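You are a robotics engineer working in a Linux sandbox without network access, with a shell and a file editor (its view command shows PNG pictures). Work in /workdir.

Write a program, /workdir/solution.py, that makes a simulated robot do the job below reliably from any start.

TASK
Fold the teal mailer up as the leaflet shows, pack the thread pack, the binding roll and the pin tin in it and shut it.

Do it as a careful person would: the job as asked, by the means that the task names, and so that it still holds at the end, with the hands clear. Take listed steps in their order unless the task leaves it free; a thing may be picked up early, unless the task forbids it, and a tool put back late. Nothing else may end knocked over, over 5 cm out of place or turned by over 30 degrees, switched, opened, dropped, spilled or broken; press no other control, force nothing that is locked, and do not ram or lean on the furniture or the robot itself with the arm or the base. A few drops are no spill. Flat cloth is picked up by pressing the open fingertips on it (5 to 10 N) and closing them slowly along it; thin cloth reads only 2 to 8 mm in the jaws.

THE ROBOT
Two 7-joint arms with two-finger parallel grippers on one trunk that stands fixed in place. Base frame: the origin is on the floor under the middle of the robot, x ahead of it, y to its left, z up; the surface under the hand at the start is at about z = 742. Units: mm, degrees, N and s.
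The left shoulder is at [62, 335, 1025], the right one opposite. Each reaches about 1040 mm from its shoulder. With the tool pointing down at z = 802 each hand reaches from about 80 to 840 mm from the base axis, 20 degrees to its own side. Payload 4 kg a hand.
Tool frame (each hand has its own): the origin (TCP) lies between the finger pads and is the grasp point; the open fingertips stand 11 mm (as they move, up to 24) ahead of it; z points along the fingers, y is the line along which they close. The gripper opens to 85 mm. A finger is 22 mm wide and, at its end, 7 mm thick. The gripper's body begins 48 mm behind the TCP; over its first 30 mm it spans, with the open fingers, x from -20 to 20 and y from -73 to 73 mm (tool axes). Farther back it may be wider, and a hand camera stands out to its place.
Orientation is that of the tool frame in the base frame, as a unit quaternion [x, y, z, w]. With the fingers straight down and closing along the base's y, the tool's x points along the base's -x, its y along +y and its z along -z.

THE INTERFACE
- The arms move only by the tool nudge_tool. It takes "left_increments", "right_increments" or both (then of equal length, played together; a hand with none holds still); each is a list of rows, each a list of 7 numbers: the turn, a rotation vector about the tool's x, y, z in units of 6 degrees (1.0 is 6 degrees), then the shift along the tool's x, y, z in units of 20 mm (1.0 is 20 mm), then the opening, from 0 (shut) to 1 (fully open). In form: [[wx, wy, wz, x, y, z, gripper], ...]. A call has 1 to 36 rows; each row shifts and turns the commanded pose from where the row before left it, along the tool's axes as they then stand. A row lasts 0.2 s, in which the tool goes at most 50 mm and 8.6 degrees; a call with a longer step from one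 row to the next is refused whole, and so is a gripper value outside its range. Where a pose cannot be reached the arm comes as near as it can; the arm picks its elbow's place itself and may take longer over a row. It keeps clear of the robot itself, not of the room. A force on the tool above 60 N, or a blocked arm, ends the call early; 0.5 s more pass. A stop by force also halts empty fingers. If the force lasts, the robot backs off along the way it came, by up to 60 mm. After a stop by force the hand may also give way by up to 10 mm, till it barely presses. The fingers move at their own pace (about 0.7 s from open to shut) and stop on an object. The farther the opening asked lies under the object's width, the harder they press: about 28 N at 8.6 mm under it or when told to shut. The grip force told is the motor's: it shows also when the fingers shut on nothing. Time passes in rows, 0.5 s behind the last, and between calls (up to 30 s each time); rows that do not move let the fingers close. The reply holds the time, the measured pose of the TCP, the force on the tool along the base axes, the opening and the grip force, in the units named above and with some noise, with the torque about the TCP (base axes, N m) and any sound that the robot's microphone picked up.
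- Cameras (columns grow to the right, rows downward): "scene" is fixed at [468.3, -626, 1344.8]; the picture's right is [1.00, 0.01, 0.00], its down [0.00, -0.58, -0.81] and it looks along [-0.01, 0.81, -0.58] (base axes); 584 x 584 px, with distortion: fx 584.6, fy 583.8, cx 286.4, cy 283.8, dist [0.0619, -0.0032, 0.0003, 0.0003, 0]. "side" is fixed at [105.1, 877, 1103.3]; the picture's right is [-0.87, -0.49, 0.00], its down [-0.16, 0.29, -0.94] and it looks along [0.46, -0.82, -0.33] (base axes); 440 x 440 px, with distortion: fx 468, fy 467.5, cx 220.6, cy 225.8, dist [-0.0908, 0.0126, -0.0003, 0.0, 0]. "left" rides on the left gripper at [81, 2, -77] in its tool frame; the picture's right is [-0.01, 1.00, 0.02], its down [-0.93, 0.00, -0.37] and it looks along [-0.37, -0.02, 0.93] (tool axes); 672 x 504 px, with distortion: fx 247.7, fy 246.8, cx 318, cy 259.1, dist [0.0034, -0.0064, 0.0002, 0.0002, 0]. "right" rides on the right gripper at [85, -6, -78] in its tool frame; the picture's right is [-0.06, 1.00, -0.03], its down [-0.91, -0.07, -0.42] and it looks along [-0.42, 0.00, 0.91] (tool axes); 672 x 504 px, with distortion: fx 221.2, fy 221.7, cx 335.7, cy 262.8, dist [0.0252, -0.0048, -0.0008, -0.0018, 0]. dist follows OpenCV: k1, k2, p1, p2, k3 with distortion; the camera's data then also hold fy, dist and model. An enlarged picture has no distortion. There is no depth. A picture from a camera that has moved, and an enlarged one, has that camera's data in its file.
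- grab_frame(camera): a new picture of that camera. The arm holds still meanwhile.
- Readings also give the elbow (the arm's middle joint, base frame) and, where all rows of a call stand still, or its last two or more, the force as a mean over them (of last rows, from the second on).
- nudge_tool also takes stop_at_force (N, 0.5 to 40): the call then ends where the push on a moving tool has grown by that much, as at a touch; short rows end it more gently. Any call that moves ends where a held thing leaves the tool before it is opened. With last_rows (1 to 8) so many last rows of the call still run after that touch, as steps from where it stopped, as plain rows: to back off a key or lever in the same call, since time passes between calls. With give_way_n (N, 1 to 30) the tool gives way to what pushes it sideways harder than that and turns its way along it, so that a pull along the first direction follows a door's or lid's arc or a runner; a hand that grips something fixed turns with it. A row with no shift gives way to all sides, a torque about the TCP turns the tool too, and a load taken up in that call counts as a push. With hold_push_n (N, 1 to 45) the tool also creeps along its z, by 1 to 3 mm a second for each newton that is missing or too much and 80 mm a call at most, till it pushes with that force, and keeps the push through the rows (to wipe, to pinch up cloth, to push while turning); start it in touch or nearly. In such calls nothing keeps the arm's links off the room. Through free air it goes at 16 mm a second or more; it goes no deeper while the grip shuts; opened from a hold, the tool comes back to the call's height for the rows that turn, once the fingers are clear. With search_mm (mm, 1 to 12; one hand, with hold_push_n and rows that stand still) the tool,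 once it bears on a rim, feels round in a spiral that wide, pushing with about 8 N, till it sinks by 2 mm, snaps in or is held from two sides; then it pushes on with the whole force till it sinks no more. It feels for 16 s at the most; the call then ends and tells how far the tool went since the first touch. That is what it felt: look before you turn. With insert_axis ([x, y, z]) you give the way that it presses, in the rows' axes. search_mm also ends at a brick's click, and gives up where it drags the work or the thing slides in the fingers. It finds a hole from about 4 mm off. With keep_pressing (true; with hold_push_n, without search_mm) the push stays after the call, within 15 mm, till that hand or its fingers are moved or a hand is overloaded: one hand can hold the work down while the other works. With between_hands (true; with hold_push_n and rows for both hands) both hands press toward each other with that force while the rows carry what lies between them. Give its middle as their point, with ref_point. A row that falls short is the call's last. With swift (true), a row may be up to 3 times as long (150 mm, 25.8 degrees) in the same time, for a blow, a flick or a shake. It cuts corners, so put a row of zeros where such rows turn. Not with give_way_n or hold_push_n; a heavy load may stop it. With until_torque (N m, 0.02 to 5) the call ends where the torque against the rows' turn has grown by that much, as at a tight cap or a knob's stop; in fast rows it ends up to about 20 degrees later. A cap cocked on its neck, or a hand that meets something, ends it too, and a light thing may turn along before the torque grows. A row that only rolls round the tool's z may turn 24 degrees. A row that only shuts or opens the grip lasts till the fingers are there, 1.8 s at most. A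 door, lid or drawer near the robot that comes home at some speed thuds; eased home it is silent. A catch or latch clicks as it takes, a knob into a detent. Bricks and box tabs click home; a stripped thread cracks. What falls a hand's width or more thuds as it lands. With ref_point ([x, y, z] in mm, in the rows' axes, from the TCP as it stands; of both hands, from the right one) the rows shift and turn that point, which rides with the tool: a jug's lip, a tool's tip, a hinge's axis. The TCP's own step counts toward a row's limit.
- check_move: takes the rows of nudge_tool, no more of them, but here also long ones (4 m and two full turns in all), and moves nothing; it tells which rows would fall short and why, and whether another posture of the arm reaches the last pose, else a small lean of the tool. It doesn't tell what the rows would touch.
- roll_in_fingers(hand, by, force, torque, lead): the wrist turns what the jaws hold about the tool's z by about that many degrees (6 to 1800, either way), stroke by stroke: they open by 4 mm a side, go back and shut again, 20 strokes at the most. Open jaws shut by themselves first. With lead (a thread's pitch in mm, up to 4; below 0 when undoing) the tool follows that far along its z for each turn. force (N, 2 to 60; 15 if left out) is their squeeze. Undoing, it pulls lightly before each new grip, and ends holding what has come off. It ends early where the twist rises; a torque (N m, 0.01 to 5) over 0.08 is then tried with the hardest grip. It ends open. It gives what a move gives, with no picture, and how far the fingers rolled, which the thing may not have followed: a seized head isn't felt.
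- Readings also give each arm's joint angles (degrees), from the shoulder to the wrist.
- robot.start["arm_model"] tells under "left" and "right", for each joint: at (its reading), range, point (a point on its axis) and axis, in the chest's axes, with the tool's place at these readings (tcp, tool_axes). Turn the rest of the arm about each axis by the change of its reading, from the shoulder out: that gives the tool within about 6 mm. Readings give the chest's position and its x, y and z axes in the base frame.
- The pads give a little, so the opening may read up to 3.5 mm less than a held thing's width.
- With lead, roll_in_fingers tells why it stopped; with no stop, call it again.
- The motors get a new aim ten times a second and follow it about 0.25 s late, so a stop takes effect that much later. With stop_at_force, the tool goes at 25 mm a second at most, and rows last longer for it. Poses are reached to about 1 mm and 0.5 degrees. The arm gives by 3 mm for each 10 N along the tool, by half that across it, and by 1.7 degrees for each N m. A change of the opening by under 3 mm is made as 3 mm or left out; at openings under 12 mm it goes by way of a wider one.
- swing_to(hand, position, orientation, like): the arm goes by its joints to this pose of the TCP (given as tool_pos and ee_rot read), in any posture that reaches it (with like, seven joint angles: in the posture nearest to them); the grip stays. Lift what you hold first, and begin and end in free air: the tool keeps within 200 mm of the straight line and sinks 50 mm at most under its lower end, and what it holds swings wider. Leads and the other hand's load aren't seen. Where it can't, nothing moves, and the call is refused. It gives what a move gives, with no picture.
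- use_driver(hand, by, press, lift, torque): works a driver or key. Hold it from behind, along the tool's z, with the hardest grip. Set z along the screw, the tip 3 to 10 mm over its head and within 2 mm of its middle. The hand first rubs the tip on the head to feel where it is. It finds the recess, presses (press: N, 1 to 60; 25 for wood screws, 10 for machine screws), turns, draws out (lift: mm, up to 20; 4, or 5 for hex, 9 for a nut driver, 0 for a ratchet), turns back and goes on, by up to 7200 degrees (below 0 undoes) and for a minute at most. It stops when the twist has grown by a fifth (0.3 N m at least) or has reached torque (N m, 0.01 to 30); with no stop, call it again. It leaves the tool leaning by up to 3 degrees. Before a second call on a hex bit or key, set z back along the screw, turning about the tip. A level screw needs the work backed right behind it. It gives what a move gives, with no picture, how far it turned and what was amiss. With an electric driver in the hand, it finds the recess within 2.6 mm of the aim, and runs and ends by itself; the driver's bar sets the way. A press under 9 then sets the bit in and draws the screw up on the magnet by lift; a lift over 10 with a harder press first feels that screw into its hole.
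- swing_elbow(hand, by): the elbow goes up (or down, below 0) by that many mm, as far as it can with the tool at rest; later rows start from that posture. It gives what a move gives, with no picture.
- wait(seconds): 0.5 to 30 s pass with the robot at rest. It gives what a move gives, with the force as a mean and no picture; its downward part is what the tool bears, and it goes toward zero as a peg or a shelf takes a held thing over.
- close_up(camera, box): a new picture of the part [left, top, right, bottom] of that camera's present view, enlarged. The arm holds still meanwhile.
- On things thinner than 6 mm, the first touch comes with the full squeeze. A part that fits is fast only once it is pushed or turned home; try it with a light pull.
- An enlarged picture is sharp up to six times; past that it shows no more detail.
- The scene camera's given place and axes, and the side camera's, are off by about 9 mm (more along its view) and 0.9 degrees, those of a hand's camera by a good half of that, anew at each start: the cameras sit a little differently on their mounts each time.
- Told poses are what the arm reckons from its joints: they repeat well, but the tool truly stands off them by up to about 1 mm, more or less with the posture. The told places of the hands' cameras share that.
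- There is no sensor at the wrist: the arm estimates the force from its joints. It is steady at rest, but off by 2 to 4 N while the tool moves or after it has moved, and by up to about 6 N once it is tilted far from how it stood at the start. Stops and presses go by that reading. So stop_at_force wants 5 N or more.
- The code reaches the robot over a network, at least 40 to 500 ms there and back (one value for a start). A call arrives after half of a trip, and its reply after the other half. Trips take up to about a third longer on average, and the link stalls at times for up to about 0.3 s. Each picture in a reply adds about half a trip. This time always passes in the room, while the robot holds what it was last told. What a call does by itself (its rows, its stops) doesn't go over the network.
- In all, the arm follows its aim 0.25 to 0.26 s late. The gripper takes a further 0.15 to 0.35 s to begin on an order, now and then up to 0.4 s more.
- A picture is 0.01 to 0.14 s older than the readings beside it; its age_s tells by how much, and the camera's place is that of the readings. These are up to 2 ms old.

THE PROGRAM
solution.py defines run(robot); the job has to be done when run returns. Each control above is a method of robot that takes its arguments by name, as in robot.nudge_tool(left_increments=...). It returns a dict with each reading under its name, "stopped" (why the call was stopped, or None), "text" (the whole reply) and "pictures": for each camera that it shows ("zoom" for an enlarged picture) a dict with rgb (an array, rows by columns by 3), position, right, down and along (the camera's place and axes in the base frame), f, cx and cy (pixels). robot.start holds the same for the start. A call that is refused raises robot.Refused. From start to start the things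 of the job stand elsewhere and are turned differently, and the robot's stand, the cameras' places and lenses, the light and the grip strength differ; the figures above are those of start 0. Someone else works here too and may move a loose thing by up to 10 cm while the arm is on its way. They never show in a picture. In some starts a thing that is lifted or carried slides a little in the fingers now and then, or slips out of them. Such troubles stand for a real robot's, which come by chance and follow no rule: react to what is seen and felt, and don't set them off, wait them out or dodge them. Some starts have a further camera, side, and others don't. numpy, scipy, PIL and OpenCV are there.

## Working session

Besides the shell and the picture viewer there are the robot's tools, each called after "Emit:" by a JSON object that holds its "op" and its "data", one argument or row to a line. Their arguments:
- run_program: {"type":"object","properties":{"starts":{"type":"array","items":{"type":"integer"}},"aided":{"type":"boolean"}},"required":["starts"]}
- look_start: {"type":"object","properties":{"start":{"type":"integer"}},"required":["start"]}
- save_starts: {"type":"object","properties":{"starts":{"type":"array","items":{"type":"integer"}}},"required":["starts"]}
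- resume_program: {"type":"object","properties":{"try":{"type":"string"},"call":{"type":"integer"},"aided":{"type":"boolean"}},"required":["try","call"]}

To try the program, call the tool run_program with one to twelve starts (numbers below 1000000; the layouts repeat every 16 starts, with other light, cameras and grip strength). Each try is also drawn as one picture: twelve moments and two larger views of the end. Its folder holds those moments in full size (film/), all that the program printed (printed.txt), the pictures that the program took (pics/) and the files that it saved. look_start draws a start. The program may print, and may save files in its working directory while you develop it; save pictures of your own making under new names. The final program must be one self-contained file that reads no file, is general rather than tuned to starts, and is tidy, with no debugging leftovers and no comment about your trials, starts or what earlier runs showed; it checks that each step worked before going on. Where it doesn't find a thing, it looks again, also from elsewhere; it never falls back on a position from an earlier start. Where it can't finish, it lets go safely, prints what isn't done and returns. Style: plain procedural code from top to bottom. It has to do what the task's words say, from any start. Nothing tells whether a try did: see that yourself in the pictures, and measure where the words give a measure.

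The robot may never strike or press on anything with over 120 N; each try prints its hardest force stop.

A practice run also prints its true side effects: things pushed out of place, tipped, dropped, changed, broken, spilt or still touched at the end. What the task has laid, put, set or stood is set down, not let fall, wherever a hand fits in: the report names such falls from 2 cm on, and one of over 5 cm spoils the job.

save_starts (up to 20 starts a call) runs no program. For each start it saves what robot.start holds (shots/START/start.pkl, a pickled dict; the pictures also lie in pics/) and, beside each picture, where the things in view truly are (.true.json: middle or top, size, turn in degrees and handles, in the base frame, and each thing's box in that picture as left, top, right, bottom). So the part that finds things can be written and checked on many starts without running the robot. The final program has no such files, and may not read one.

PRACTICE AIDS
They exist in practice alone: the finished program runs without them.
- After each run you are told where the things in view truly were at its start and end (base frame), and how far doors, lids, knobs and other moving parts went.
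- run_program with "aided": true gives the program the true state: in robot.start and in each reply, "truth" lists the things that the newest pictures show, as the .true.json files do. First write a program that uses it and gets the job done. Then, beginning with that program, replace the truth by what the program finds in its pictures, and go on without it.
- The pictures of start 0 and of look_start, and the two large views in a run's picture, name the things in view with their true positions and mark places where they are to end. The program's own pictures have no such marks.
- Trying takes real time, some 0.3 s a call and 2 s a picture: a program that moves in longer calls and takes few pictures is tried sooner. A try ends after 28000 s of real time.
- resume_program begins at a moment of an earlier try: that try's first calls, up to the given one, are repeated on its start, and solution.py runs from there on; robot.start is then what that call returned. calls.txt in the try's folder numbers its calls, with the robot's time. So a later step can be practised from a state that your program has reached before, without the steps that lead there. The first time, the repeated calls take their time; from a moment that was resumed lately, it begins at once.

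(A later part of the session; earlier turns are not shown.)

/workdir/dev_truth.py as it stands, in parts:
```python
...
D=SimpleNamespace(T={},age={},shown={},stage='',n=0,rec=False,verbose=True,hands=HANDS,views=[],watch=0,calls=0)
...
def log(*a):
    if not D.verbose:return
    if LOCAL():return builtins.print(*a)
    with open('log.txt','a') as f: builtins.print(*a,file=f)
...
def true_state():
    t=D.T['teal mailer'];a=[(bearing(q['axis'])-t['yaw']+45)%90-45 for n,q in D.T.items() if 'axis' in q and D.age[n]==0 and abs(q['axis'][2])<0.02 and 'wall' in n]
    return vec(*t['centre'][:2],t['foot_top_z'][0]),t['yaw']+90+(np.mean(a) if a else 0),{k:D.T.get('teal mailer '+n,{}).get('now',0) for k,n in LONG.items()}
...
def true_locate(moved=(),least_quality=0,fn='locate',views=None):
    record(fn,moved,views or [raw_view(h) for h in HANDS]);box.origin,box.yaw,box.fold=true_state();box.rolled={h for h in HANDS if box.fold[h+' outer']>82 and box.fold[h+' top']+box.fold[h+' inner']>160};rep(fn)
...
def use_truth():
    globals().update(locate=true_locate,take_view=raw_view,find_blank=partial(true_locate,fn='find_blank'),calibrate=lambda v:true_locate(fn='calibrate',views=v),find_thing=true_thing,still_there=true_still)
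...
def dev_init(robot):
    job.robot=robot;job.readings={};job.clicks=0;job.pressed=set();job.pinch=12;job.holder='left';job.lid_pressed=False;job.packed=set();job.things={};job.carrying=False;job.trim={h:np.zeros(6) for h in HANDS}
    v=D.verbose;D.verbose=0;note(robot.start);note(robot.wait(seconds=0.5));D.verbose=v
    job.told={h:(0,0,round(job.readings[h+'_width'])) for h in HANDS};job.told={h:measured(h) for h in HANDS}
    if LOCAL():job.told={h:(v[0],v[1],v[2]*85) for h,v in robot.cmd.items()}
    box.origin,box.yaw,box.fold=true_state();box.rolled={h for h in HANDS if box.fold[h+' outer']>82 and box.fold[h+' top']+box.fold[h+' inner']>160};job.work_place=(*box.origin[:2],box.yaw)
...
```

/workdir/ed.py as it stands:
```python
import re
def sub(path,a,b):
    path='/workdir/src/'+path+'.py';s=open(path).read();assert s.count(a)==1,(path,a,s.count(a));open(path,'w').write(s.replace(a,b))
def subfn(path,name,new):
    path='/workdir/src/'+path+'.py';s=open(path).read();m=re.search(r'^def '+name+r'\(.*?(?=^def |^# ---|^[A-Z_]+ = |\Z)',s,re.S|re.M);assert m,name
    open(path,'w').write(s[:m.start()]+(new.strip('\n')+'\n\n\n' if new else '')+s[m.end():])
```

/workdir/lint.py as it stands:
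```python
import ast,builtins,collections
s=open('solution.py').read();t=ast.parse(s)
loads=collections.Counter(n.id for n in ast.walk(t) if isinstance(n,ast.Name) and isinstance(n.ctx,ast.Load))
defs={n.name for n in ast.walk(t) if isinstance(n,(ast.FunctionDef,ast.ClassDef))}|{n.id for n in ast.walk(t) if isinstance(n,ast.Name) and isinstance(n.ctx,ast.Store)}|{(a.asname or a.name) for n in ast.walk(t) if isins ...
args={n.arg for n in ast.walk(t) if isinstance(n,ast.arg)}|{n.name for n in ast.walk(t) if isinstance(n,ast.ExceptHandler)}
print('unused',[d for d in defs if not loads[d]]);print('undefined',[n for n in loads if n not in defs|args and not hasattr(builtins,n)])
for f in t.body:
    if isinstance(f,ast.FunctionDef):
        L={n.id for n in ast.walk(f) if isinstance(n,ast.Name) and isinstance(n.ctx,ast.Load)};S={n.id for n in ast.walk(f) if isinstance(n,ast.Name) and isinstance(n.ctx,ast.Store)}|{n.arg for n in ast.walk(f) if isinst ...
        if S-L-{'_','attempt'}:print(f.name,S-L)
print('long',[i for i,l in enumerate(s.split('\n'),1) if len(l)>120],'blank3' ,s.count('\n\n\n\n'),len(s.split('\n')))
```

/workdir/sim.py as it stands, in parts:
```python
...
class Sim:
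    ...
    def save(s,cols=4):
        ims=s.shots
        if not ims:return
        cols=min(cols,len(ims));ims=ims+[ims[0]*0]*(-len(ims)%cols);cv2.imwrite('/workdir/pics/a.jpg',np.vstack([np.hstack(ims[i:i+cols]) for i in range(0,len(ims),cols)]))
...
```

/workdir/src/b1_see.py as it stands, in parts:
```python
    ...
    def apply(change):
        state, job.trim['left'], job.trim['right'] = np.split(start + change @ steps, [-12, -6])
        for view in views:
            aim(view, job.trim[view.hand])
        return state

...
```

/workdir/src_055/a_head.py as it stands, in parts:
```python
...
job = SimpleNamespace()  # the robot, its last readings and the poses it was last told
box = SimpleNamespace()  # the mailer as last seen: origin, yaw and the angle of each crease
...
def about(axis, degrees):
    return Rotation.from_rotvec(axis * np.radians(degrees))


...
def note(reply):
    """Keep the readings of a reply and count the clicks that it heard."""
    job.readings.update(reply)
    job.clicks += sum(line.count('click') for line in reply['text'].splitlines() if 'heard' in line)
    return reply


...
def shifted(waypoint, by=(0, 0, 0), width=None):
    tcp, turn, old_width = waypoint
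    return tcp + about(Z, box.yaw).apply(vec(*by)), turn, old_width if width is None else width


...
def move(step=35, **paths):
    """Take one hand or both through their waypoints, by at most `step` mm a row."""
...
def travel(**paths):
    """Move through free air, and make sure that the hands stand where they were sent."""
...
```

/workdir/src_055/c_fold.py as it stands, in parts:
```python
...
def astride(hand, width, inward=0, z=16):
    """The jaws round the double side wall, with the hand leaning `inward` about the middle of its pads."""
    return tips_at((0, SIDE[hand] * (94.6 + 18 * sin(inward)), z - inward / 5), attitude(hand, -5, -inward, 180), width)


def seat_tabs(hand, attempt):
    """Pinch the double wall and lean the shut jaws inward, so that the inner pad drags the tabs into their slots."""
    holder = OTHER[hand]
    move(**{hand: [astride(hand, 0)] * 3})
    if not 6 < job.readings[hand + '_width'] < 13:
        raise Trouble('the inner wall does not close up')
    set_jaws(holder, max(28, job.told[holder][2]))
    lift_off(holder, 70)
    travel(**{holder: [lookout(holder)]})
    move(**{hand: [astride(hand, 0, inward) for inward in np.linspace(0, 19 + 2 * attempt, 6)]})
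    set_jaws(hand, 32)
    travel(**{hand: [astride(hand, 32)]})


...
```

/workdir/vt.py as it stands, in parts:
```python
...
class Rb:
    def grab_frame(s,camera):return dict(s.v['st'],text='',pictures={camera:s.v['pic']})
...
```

View /workdir/pics/a.jpg

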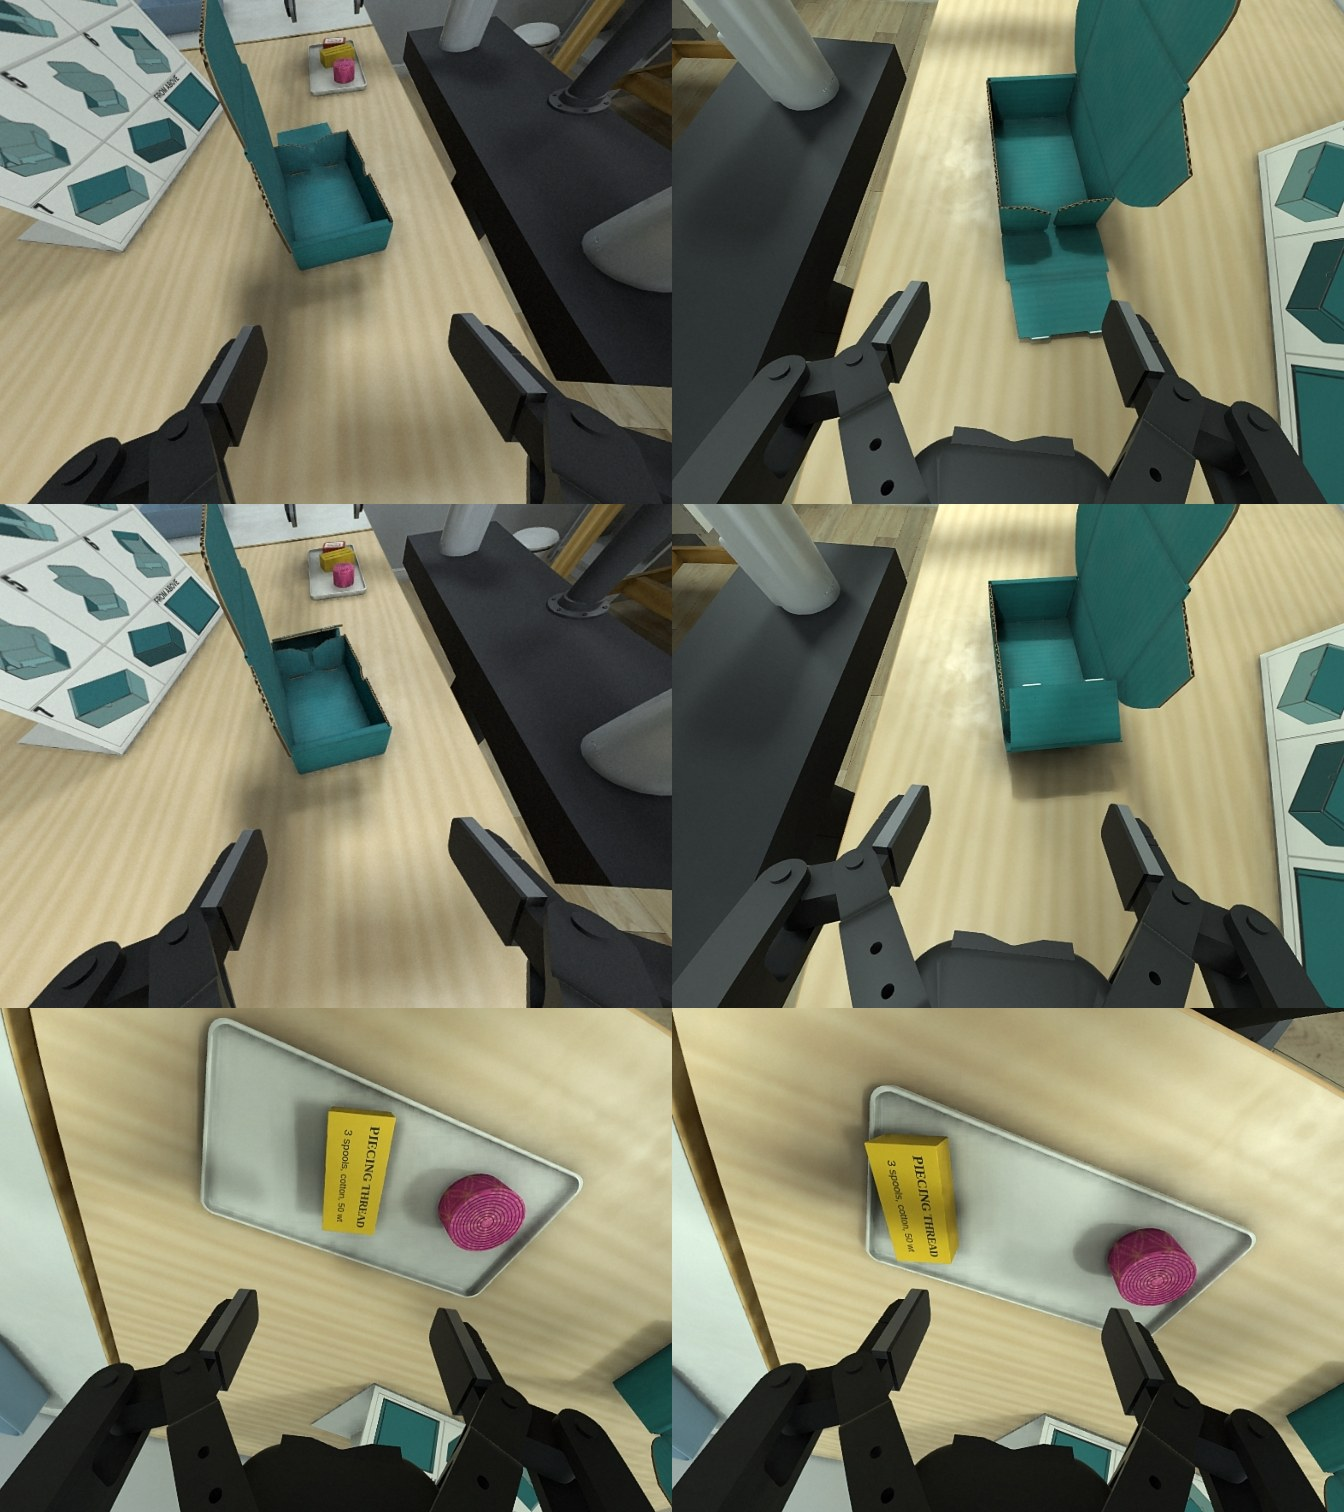

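Emit:
{"op": "resume_program", "data": {
  "try": "055_start1027",
  "call": 236,
  "aided": true
}}

```text
start 1027: the program ran to its end; ended at 429 s after 4 calls; force stops 0; side effects: kit front is still touched; kit right side is still touched; kit right inner is still touched; picture: runs/059_start1027/film.png
truly, at the start (base frame, mm): teal mailer middle [364.0, 142.0, 748.0], turned -98.0 degrees; thread pack middle [386.0, -296.0, 763.0], turned 17.0 degrees; teal mailer inside top [368.0, 141.0, 749.0], turned -98.0 degrees; binding roll middle [375.0, -198.0, 766.0], turned -148.0 degrees; pin tin middle [390.0, -376.0, 760.0], turned -9.0 degrees; teal mailer back wall middle [452.0, 129.0, 748.0], turned to -0.0 degrees (shut 90.0, open 0.0); teal mailer right back ear middle [434.0, 10.0, 748.0], turned to 0.0 degrees (shut 90.0, open 0.0); order tray middle [396.0, -271.0, 752.0], turned 2.0 degrees; teal mailer lid middle [538.0, 117.0, 748.0], turned to -0.0 degrees (shut 90.0, open 0.0); teal mailer right lid wing middle [524.0, 9.0, 748.0], turned to 0.0 degrees (shut 90.0, open 0.0); teal mailer right outer wall middle [346.0, 15.0, 748.0], turned to -0.0 degrees (shut 90.0, open 0.0); teal mailer right wall top middle [342.0, -18.0, 748.0], turned to 0.0 degrees (shut 90.0, open 0.0); teal mailer tuck flap middle [621.0, 105.0, 748.0], turned to -0.0 degrees (shut 90.0, open 0.0); teal mailer right inner wall middle [337.0, -50.0, 748.0], turned to 0.0 degrees (shut 90.0, open 0.0); teal mailer left back ear middle [468.0, 249.0, 748.0], turned to 0.0 degrees (shut 90.0, open 0.0); teal mailer left lid wing middle [555.0, 225.0, 748.0], turned to 0.0 degrees (shut 90.0, open 0.0)
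truly, at the end (base frame, mm): teal mailer middle [434.0, 214.0, 748.0], turned -79.0 degrees; thread pack middle [386.0, -296.0, 763.0], turned 17.0 degrees; teal mailer inside top [438.0, 215.0, 750.0], turned -79.0 degrees; binding roll middle [375.0, -198.0, 766.0], turned -148.0 degrees; pin tin middle [390.0, -376.0, 760.0], turned -9.0 degrees; teal mailer right inner wall middle [450.0, 128.0, 781.0], turned to 95.1 degrees (shut 90.0, open 0.0); teal mailer right outer wall middle [453.0, 117.0, 778.0], turned to 89.1 degrees (shut 90.0, open 0.0); teal mailer right wall top middle [452.0, 120.0, 808.0], turned to 75.7 degrees (shut 90.0, open 0.0); teal mailer right front ear middle [420.0, 114.0, 777.0], turned to 89.5 degrees (shut 90.0, open 0.0); teal mailer right back ear middle [484.0, 127.0, 777.0], turned to 89.5 degrees (shut 90.0, open 0.0); teal mailer left front ear middle [383.0, 301.0, 776.0], turned to 89.5 degrees (shut 90.0, open 0.0); teal mailer front wall middle [376.0, 203.0, 777.0], turned to 89.9 degrees (shut 90.0, open 0.0); teal mailer left wall top middle [415.0, 308.0, 807.0], turned to 86.0 degrees (shut 90.0, open 0.0); teal mailer left inner wall middle [416.0, 304.0, 778.0], turned to 93.3 degrees (shut 90.0, open 0.0); teal mailer left outer wall middle [415.0, 311.0, 778.0], turned to 89.5 degrees (shut 90.0, open 0.0); teal mailer left back ear middle [448.0, 314.0, 776.0], turned to 89.5 degrees (shut 90.0, open 0.0)
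truly, parts that move: teal mailer back wall turns from 90 (shut) to 0 (open) degrees: -0 at the start, -0 to 141.3 on the way, 89.4 at the end; teal mailer right back ear turns from 90 (shut) to 0 (open) degrees: 0 at the start, -6.4 to 169.9 on the way, 89.5 at the end; teal mailer lid turns from 90 (shut) to 0 (open) degrees: -0 at the start, -1.5 to 7.2 on the way, -1.2 at the end; teal mailer right lid wing turns from 90 (shut) to 0 (open) degrees: 0 at the start, -0.6 to 0.8 on the way, -0.6 at the end; teal mailer right outer wall turns from 90 (shut) to 0 (open) degrees: -0 at the start, -0 to 90.4 on the way, 89.1 at the end; teal mailer right wall top turns from 90 (shut) to 0 (open) degrees: 0 at the start, -0.3 to 99.5 on the way, 75.7 at the end; teal mailer tuck flap turns from 90 (shut) to 0 (open) degrees: -0 at the start, -0 to -0 on the way, -0 at the end; teal mailer right inner wall turns from 90 (shut) to 0 (open) degrees: 0 at the start, 0 to 95.1 on the way, 95.1 at the end
```

```bash
cd /workdir && cat runs/058_start1027/log.txt; cat runs/055_start1009/printed.txt; ls runs/055_start1009/pics | grep png | tr '\n' ' ' | sed 's/.png//g;s/_right/r/g;s/_left/l/g'; grep -B12 -A25 "a finger met" runs/048_start161/log.txt | cut -c1-150; python3 -c "
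from PIL import Image
import glob
d='runs/058_start1027/pics/'
n=sorted(glob.glob(d+'*.png'))[-3:-1]
W=Image.new('RGB',(1344,504))
for i,x in enumerate(n): W.paste(Image.open(x),(i%2*672,i//2*504))
W.save('pics/a.jpg',quality=88)"
```

```text
Trying again: a finger met something beside the thread pack
The mailer is folded, packed and shut.
000l 000r 000_scene 000_side 008l 009r 011l 012r 015l 016r 019l 020r 022l 023r 026r 031l 032r 047l 048r 056l 057r 071l 072r 080l 081r 094l 095r 106l 107r 116l 117r 127l 128r 133l 134r 160l 161r 166l 167r 176l 177r 181l 182r 191l 192r 196l 197r 210l 211r 215l 216r 229l 230r 235l 236r 247l 248r 269l 270r 281l 282r 288l 289r 310l 311r 324l 325r 328r 330r 332r 334r 343r 345r 351l 352r 355r 358r 360r 362r 375l 376r 381r 383r 386r 388r 390r 392r 401r 403r 407l 408r 411r 413r 415r 417r 426r 428r 432l 433r 438l 439r 449l 450r 454l 455r 466l 467r 471l 472r 484l 485r 489l 490r 499l 500r 512l 513r == press_tabs right 0 call 249
press_on t441 r[-4,-90,62] f[1,3,8] w0 |
press_on t442 r[-4,-90,62] f[-0,2,10] w0 |
press_on t442 r[-4,-90,62] f[0,2,13] w0 |
  see29 q0.94
== pack pin tin 0 call 260
  thing31 pin tin [ 141. -335.   14.] [66. 43. 19.] m0.7 
  thing33 pin tin [  4. -52.  14.] [62. 40. 20.] m1.2 
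  see34 q0.93
== pack thread pack 0 call 285
  thing36 thread pack [ 127. -425.   17.] [83. 41. 27.] m0.3 
   ! ["stopped in row 7 (right hand): the force on the tool changed by as much as was asked; the commanded pose now lies on the row's lin"]
>> Trying again: a finger met something beside the thread pack
  see38 q0.92
== pack thread pack 1 call 308
  thing40 thread pack [ 127. -425.   17.] [86. 42. 26.] m0.5 
  thing42 pin tin [  5. -53.  13.] [64. 41. 19.] m0.9 
  thing42 thread pack [ 4. 54. 16.] [84. 41. 27.] m0.5 
  see43 q0.92
== pack binding roll 0 call 333
  thing45 binding roll [ 125. -493.   17.] [51. 51. 29.] m0.3 
   ! ["stopped in row 15 (right hand): the force on the tool changed by as much as was asked; the commanded pose now lies on the row's li"]
  thing47 pin tin [  5. -52.  13.] [64. 41. 19.] m1.1 
  thing47 thread pack [ 4. 54. 17.] [84. 41. 27.] m0.4 
  thing47 binding roll [-6.  2. 18.] [53. 53. 25.] m1.1 
  see48 q0.92
== fold_wing right 0 call 356
  see49 q0.90
  see50 q0.90 rw=86
== fold_wing right 1 call 371
  see51 q0.89
  see52 q0.91 rw=91
== fold_wing left 0 call 386
  see53 q0.91
  see54 q0.91 lw=88
== fold_tuck 0 call 401
  see55 q0.90 rw=93
  see56 q0.87 lid=24 tuck=45cat: runs/058_start1027/log.txt: No such file or directory
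```

View /workdir/pics/a.jpg

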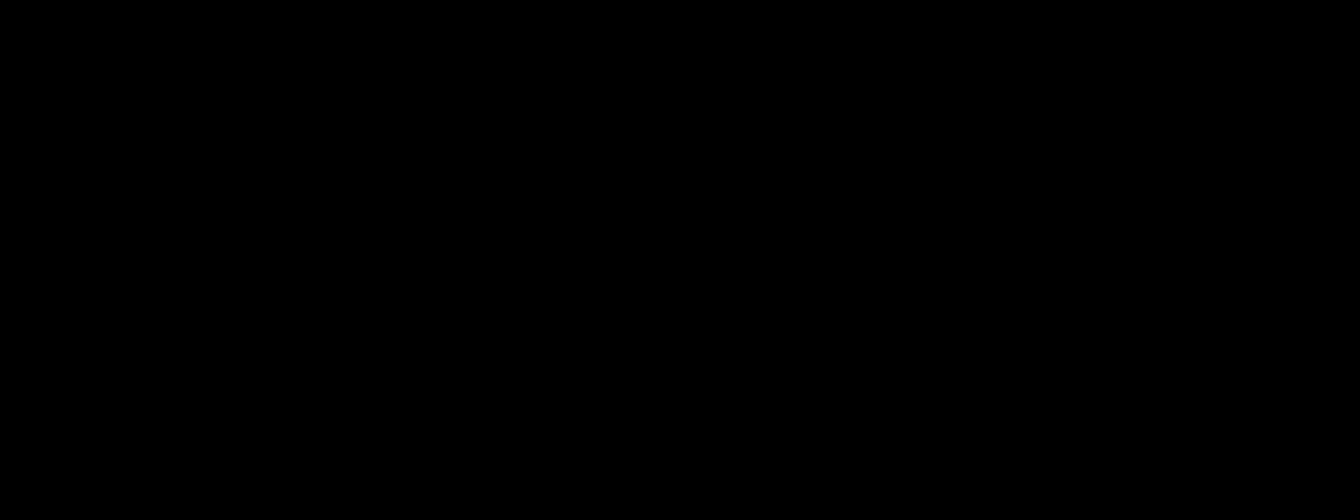

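```bash
cd /workdir && ls runs | tail -5; cat runs/059_start1027/log.txt; python3 -c "
from PIL import Image
import glob
d='runs/059_start1027/pics/'
n=sorted(glob.glob(d+'*.png'))[-3:-1]+['runs/055_start1009/pics/%d_right.png'%k for k in (360,362)]
W=Image.new('RGB',(1344,1008))
for i,x in enumerate(n): W.paste(Image.open(x),(i%2*672,i//2*504))
W.save('pics/a.jpg',quality=88)"; sed -n '/^THINGS/,$p' src/b0_model.py; grep -hE "^(roll_inner_w|seat_tabs)" runs/047_start13*/log.txt | cut -c1-90 | grep -v 'w[234][0-9]'
```

```text
055_start1028
055_start1029
056_start1024
057_start1024
059_start1027
true [434. 214. 746.] 10.972240237811649 {'F': 89.9, 'B': np.float64(89.4), 'lid': 0, 'tuck': 0, 'lfe': 89.5, 'lbe': 89.5, 'lo': 89.5, 'lt': 86.0, 'li': 93.3, 'lw': 0, 'rfe': 89.5, 'rbe': 89.5, 'ro': 89.1, 'rt': 75.7, 'ri': 95.0, 'rw': 0} 0
left tips [-59.9  60.9  29.7] w 3.2 f [-0.1 -0.2 -2.8] axes [[0.0, -1.0, -0.0], [-1.0, -0.0, -0.0], [0.0, 0.0, -1.0]]
right tips [ -0.7 -91.7  16.8] w 17.1 f [-1.2  3.1  1.1] axes [[-1.0, -0.0, -0.09], [-0.0, 1.0, 0.01], [0.09, 0.01, -1.0]]
THINGS = {
    'pin tin': SimpleNamespace(hues=(-10, 22), size=vec(62, 40, 20), radius=6, side=-1, lean=6),
    'thread pack': SimpleNamespace(hues=(34, 62), size=vec(85, 42, 28), radius=1, side=1, lean=6),
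    'binding roll': SimpleNamespace(hues=(-60, -10), size=vec(50, 50, 30), radius=99, side=0, lean=0),
}


def thing_corners(thing):
    """Points round the top and the bottom of a thing: an upright prism with rounded corners."""
    radius = min(thing.radius, thing.size[1] / 2)
    spokes = np.array(arc(0, 0, 1, 7.5, 352.5, 24))
    rim = np.sign(spokes) * (thing.size[:2] / 2 - radius) + radius * spokes
    faces = [np.c_[rim, np.full(len(rim), up * thing.size[2] / 2)] for up in (1, -1)]
    return thing.middle + about(Z, thing.yaw).apply(np.vstack(faces))


roll_inner_w t396 l[-2,93,14] f[-1,-5,-1] w16 | lt=73 li=100
seat_tabs t398 l[-2,95,15] f[-1,1,-2] w9 | li=107
seat_tabs t469 r[0,-95,17] f[-0,-4,0] w10 | rt=71 ri=109 y=214
roll_inner_w t430 l[-1,95,13] f[-1,-1,0] w10 | lt=71 li=109
seat_tabs t432 l[-0,95,15] f[-1,2,0] w9 | lt=79 li=102 x=433
roll_inner_w t494 r[-0,-95,13] f[-0,1,1] w14 | rt=70 ri=104
seat_tabs t496 r[-0,-95,14] f[0,-2,-2] w10 | ri=110
roll_inner_w t377 l[-1,93,14] f[-0,-2,0] w14 | lt=71 li=104
seat_tabs t378 l[-0,96,15] f[0,3,-1] w9 | li=110
roll_inner_w t437 r[1,-94,14] f[0,0,1] w16 | rt=73 ri=99
seat_tabs t439 r[1,-95,15] f[-0,-2,-1] w9 | rt=70 ri=110 x=448
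roll_inner_w t349 l[-1,93,13] f[1,-4,2] w17 | lt=74 li=97 y=217
seat_tabs t351 l[-1,95,15] f[-2,2,2] w9 | lt=72 li=109
roll_inner_w t412 r[-0,-93,16] f[1,4,3] w19 | rt=79 ri=89 y=211
seat_tabs t413 r[0,-96,16] f[0,1,3] w9 | rt=71 ri=109 y=213
```

View /workdir/pics/a.jpg

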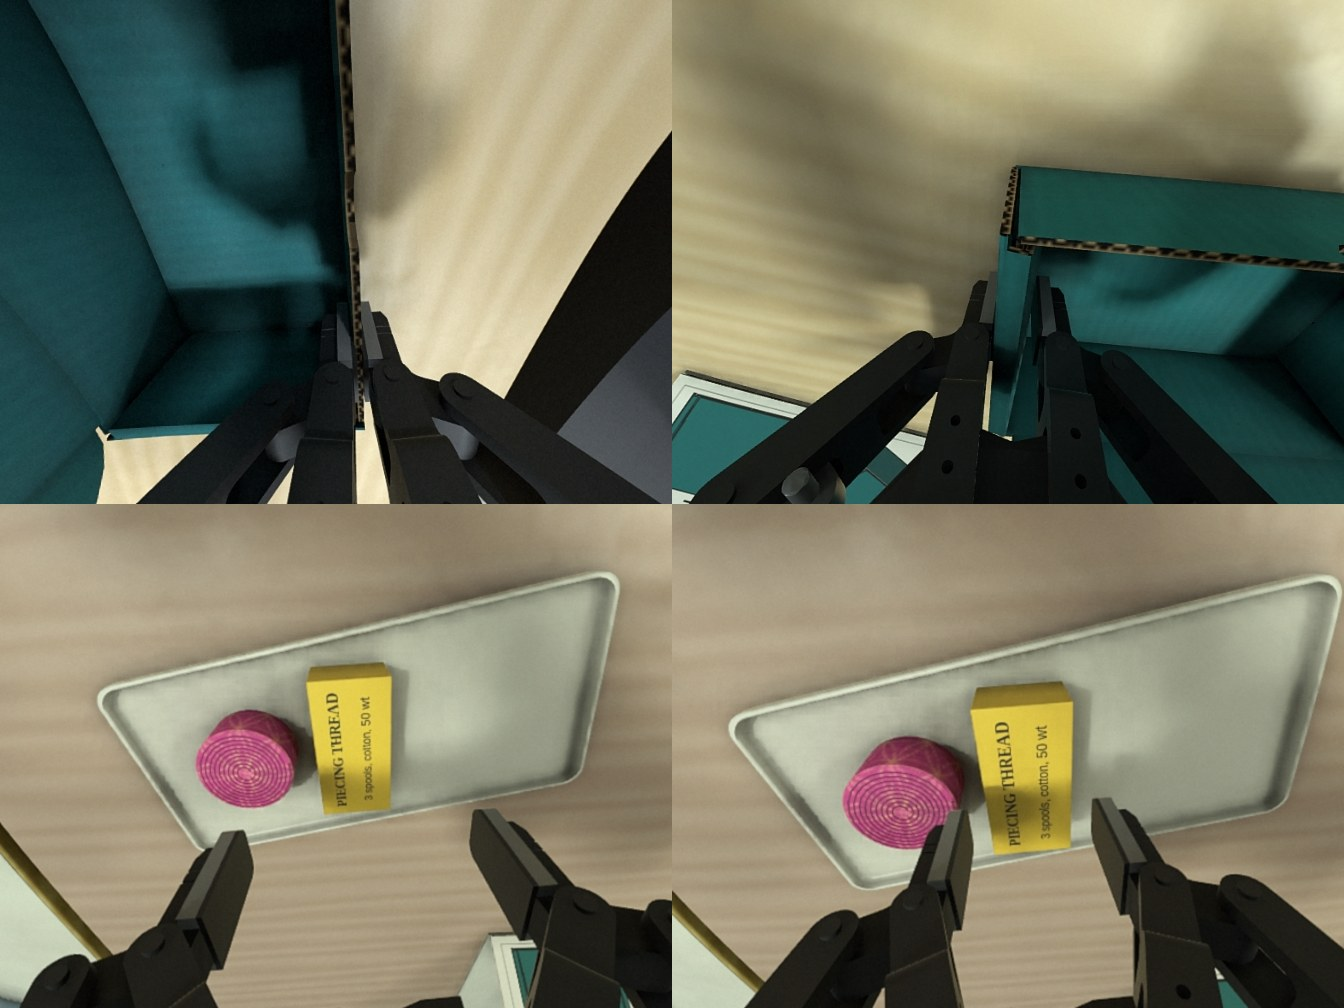

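```bash
cd /workdir && python3 - <<'EOF'
from ed import *
sub('c_fold',"""    move(**{hand: [astride(hand, 0)] * 3})
    if not 6 < job.readings[hand + '_width'] < 13:
        raise Trouble""","""    for z in (16, 19, 22):  # a slight lift frees tabs that have caught on the floor
        move(**{hand: [astride(hand, 0, z=z)] * 3})
        if not 13 <= job.readings[hand + '_width'] < 26:
            break
    if not 6 < job.readings[hand + '_width'] < 13:
        raise Trouble""")
EOF
cat > dev_t.py <<'EOF'
def t(robot):
    use_truth();dev_init(robot);D.watch=1
    for c in ('left','right'):note(robot.grab_frame(camera=c))
    box.origin,box.yaw,box.fold=true_state();box.rolled={'left'}
    job.told['left']=shifted(job.told['left'],width=0);job.told['right']=shifted(job.told['right'],width=0)
    box.origin+=job.told['right'][0]-astride('right',0)[0]-about(Z,box.yaw).apply([0,0.5,0]);log(box.origin)
    seat_tabs('right',0);log('clicks',job.clicks);travel(right=[astride('right',32,z=90)]);true_locate()
EOF
./mk 't(robot)' dev_t.py
```

```text
(no output)
```

Emit:
{"op": "resume_program", "data": {
  "try": "055_start1027",
  "call": 236,
  "aided": true
}}

```text
start 1027: the program ran to its end; ended at 449 s after 17 calls; force stops 0; side effects: none; picture: runs/060_start1027/film.png
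truly, at the start (base frame, mm): teal mailer middle [364.0, 142.0, 748.0], turned -98.0 degrees; thread pack middle [386.0, -296.0, 763.0], turned 17.0 degrees; teal mailer inside top [368.0, 141.0, 749.0], turned -98.0 degrees; binding roll middle [375.0, -198.0, 766.0], turned -148.0 degrees; pin tin middle [390.0, -376.0, 760.0], turned -9.0 degrees; teal mailer back wall middle [452.0, 129.0, 748.0], turned to -0.0 degrees (shut 90.0, open 0.0); teal mailer right back ear middle [434.0, 10.0, 748.0], turned to 0.0 degrees (shut 90.0, open 0.0); order tray middle [396.0, -271.0, 752.0], turned 2.0 degrees; teal mailer lid middle [538.0, 117.0, 748.0], turned to -0.0 degrees (shut 90.0, open 0.0); teal mailer right lid wing middle [524.0, 9.0, 748.0], turned to 0.0 degrees (shut 90.0, open 0.0); teal mailer right outer wall middle [346.0, 15.0, 748.0], turned to -0.0 degrees (shut 90.0, open 0.0); teal mailer right wall top middle [342.0, -18.0, 748.0], turned to 0.0 degrees (shut 90.0, open 0.0); teal mailer tuck flap middle [621.0, 105.0, 748.0], turned to -0.0 degrees (shut 90.0, open 0.0); teal mailer right inner wall middle [337.0, -50.0, 748.0], turned to 0.0 degrees (shut 90.0, open 0.0); teal mailer left back ear middle [468.0, 249.0, 748.0], turned to 0.0 degrees (shut 90.0, open 0.0); teal mailer left lid wing middle [555.0, 225.0, 748.0], turned to 0.0 degrees (shut 90.0, open 0.0)
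truly, at the end (base frame, mm): teal mailer middle [434.0, 218.0, 748.0], turned -78.0 degrees; thread pack middle [386.0, -296.0, 763.0], turned 17.0 degrees; teal mailer inside top [438.0, 219.0, 749.0], turned -78.0 degrees; binding roll middle [375.0, -198.0, 766.0], turned -148.0 degrees; pin tin middle [390.0, -376.0, 760.0], turned -9.0 degrees; teal mailer right wall top middle [453.0, 125.0, 807.0], turned to 80.0 degrees (shut 90.0, open 0.0); teal mailer right lid wing middle [516.0, 124.0, 865.0], turned to -0.6 degrees (shut 90.0, open 0.0); teal mailer right inner wall middle [452.0, 129.0, 779.0], turned to 99.2 degrees (shut 90.0, open 0.0); teal mailer right outer wall middle [454.0, 122.0, 778.0], turned to 89.6 degrees (shut 90.0, open 0.0); teal mailer right front ear middle [421.0, 119.0, 776.0], turned to 89.5 degrees (shut 90.0, open 0.0); teal mailer right back ear middle [486.0, 132.0, 776.0], turned to 89.5 degrees (shut 90.0, open 0.0); teal mailer lid middle [494.0, 231.0, 864.0], turned to -1.1 degrees (shut 90.0, open 0.0); teal mailer left lid wing middle [469.0, 336.0, 865.0], turned to 9.0 degrees (shut 90.0, open 0.0); teal mailer front wall middle [376.0, 207.0, 777.0], turned to 89.9 degrees (shut 90.0, open 0.0); teal mailer back wall middle [492.0, 230.0, 777.0], turned to 89.4 degrees (shut 90.0, open 0.0); teal mailer tuck flap middle [497.0, 231.0, 947.0], turned to -0.0 degrees (shut 90.0, open 0.0)
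truly, parts that move: teal mailer back wall turns from 90 (shut) to 0 (open) degrees: -0 at the start, -0 to 89.4 on the way, 89.4 at the end; teal mailer right back ear turns from 90 (shut) to 0 (open) degrees: 0 at the start, 0 to 90 on the way, 89.5 at the end; teal mailer lid turns from 90 (shut) to 0 (open) degrees: -0 at the start, -1.1 to -0 on the way, -1.1 at the end; teal mailer right lid wing turns from 90 (shut) to 0 (open) degrees: 0 at the start, -0.6 to 0 on the way, -0.6 at the end; teal mailer right outer wall turns from 90 (shut) to 0 (open) degrees: -0 at the start, -0 to 90.4 on the way, 89.6 at the end; teal mailer right wall top turns from 90 (shut) to 0 (open) degrees: 0 at the start, 0 to 80.1 on the way, 80 at the end; teal mailer tuck flap turns from 90 (shut) to 0 (open) degrees: -0 at the start, -0 to -0 on the way, -0 at the end; teal mailer right inner wall turns from 90 (shut) to 0 (open) degrees: 0 at the start, 0 to 110.2 on the way, 99.2 at the end
```

```bash
cd /workdir && cat runs/$(ls runs | tail -1)/log.txt | cut -c1-200
```

```text
[433. 216. 747.]
seat_tabs t431 r[1,-96,16] f[1,-2,3] w9 | F=90 B=89 lfe=90 lbe=90 lo=90 lt=86 li=93 rfe=90 rbe=90 ro=90 rt=70 ri=110 x=434 y=216 yaw=12
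travel t439 l[22,222,163] f[0,1,-0] w85 | lw=9
   ! ['heard: click, click']
seat_tabs t442 r[2,-99,16] f[-1,-3,6] w21 | rt=80 ri=100
set_jaws t446 r[2,-98,17] f[-1,-3,2] w32 | y=218
clicks 2
```

```bash
cd /workdir && cat > dev_t.py <<'EOF'
def t(robot):
    use_truth();dev_init(robot);D.watch=1
    for c in ('left','right'):note(robot.grab_frame(camera=c))
    box.origin,box.yaw,box.fold=true_state();box.rolled={'left'};log('w',job.readings['right_width'],job.readings['right_finger_force'],robot.start['text'][:200])
    job.told['left']=shifted(job.told['left'],width=0)
    box.origin+=job.told['right'][0]-astride('right',0)[0];job.told['right']=astride('right',0)
    for z in (19,22):move(right=[astride('right',0,z=z)]*3);log(z,'w',job.readings['right_width'],job.readings['right_finger_force'],job.readings['right_contact_force'])
    seat_tabs('right',0);log('clicks',job.clicks);travel(right=[astride('right',32,z=90)]);true_locate()
EOF
./mk 't(robot)' dev_t.py
```

```text
(no output)
```

Emit:
{"op": "resume_program", "data": {
  "try": "055_start1027",
  "call": 236,
  "aided": true
}}

```text
start 1027: the program ran to its end; ended at 455 s after 22 calls; force stops 0; side effects: none; picture: runs/061_start1027/film.png
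truly, at the start (base frame, mm): teal mailer middle [364.0, 142.0, 748.0], turned -98.0 degrees; thread pack middle [386.0, -296.0, 763.0], turned 17.0 degrees; teal mailer inside top [368.0, 141.0, 749.0], turned -98.0 degrees; binding roll middle [375.0, -198.0, 766.0], turned -148.0 degrees; pin tin middle [390.0, -376.0, 760.0], turned -9.0 degrees; teal mailer back wall middle [452.0, 129.0, 748.0], turned to -0.0 degrees (shut 90.0, open 0.0); teal mailer right back ear middle [434.0, 10.0, 748.0], turned to 0.0 degrees (shut 90.0, open 0.0); order tray middle [396.0, -271.0, 752.0], turned 2.0 degrees; teal mailer lid middle [538.0, 117.0, 748.0], turned to -0.0 degrees (shut 90.0, open 0.0); teal mailer right lid wing middle [524.0, 9.0, 748.0], turned to 0.0 degrees (shut 90.0, open 0.0); teal mailer right outer wall middle [346.0, 15.0, 748.0], turned to -0.0 degrees (shut 90.0, open 0.0); teal mailer right wall top middle [342.0, -18.0, 748.0], turned to 0.0 degrees (shut 90.0, open 0.0); teal mailer tuck flap middle [621.0, 105.0, 748.0], turned to -0.0 degrees (shut 90.0, open 0.0); teal mailer right inner wall middle [337.0, -50.0, 748.0], turned to 0.0 degrees (shut 90.0, open 0.0); teal mailer left back ear middle [468.0, 249.0, 748.0], turned to 0.0 degrees (shut 90.0, open 0.0); teal mailer left lid wing middle [555.0, 225.0, 748.0], turned to 0.0 degrees (shut 90.0, open 0.0)
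truly, at the end (base frame, mm): teal mailer middle [434.0, 219.0, 748.0], turned -78.0 degrees; thread pack middle [386.0, -296.0, 763.0], turned 17.0 degrees; teal mailer inside top [438.0, 220.0, 749.0], turned -78.0 degrees; binding roll middle [375.0, -198.0, 766.0], turned -148.0 degrees; pin tin middle [390.0, -376.0, 760.0], turned -9.0 degrees; teal mailer right wall top middle [454.0, 126.0, 807.0], turned to 80.2 degrees (shut 90.0, open 0.0); teal mailer right lid wing middle [517.0, 126.0, 865.0], turned to -0.6 degrees (shut 90.0, open 0.0); teal mailer right inner wall middle [453.0, 130.0, 779.0], turned to 99.0 degrees (shut 90.0, open 0.0); teal mailer right outer wall middle [455.0, 123.0, 778.0], turned to 89.6 degrees (shut 90.0, open 0.0); teal mailer right front ear middle [422.0, 119.0, 776.0], turned to 89.5 degrees (shut 90.0, open 0.0); teal mailer right back ear middle [486.0, 133.0, 776.0], turned to 89.5 degrees (shut 90.0, open 0.0); teal mailer lid middle [494.0, 232.0, 864.0], turned to -1.2 degrees (shut 90.0, open 0.0); teal mailer left lid wing middle [469.0, 337.0, 865.0], turned to 9.0 degrees (shut 90.0, open 0.0); teal mailer front wall middle [377.0, 207.0, 777.0], turned to 90.0 degrees (shut 90.0, open 0.0); teal mailer back wall middle [492.0, 232.0, 777.0], turned to 89.5 degrees (shut 90.0, open 0.0); teal mailer tuck flap middle [497.0, 232.0, 947.0], turned to -0.0 degrees (shut 90.0, open 0.0)
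truly, parts that move: teal mailer back wall turns from 90 (shut) to 0 (open) degrees: -0 at the start, -0 to 89.5 on the way, 89.5 at the end; teal mailer right back ear turns from 90 (shut) to 0 (open) degrees: 0 at the start, 0 to 90 on the way, 89.5 at the end; teal mailer lid turns from 90 (shut) to 0 (open) degrees: -0 at the start, -1.2 to -0 on the way, -1.2 at the end; teal mailer right lid wing turns from 90 (shut) to 0 (open) degrees: 0 at the start, -0.6 to 0 on the way, -0.6 at the end; teal mailer right outer wall turns from 90 (shut) to 0 (open) degrees: -0 at the start, -0 to 90.4 on the way, 89.6 at the end; teal mailer right wall top turns from 90 (shut) to 0 (open) degrees: 0 at the start, 0 to 80.4 on the way, 80.2 at the end; teal mailer tuck flap turns from 90 (shut) to 0 (open) degrees: -0 at the start, -0 to -0 on the way, -0 at the end; teal mailer right inner wall turns from 90 (shut) to 0 (open) degrees: 0 at the start, 0 to 109.9 on the way, 99 at the end
```

```bash
cd /workdir && cat runs/$(ls runs | tail -1)/log.txt | cut -c1-200
```

```text
w 17.1 13.3 clock: 426.6
left_tool_pos: [363.6, 262.2, 800.1]
left_ee_rot: [0.772, -0.635, -0.001, -0.001]
left_contact_force: [-0.4, -0.1, -2.9]
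left_mean force: [-0.61, 0.05, -2.98]
left_ft_torque: [-0.54, -0.3
t t431 r[1,-96,18] f[-1,-3,0] w9 | F=90 B=89 lfe=90 lbe=90 lo=90 lt=86 li=93 rfe=90 rbe=90 ro=90 rt=70 ri=110 x=434 y=216 yaw=12
19 w 9.3 21.6 [-0.2, -2.9, 0.4]
22 w 9.3 21.9 [-0.2, -3.1, -1.8]
travel t443 l[22,222,164] f[2,-0,1] w85 | lw=9
   ! ['heard: click, click']
seat_tabs t447 r[2,-99,15] f[-1,-1,7] w21 | rt=80 ri=100 y=218
   ! ["right OOR: row 1 (row 1: the arm can't take that pose from this posture; short by 0.0 mm and 3.0 degrees)"]
clicks 2
```

```bash
cd /workdir && python3 - <<'EOF'
from ed import *
sub('c_fold',"# a slight lift frees tabs that have caught on the floor","# jaws that stall on the slanting inner wall pinch again, a little higher")
EOF
./mk && python3 lint.py; diff sol_055.py solution.py; cp solution.py sol_062.py; cp -r src src_062
```

```text
unused ['run', '_']
undefined []
long [] blank3 0 1489
594c594
<         return max((varied(state, folds) for folds in likely_folds(part)), key=partial(score, views))
---
>         return max((varied(state, folds) for folds in [{}, *likely_folds(part)]), key=partial(score, views))
612c612
<         if part.endswith(('ear', 'wing')):
---
>         if not part.endswith('side'):
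1096c1096,1099
<     move(**{hand: [astride(hand, 0)] * 3})
---
>     for z in (16, 19, 22):  # jaws that stall on the slanting inner wall pinch again, a little higher
>         move(**{hand: [astride(hand, 0, z=z)] * 3})
>         if not 13 <= job.readings[hand + '_width'] < 26:
>             break
```

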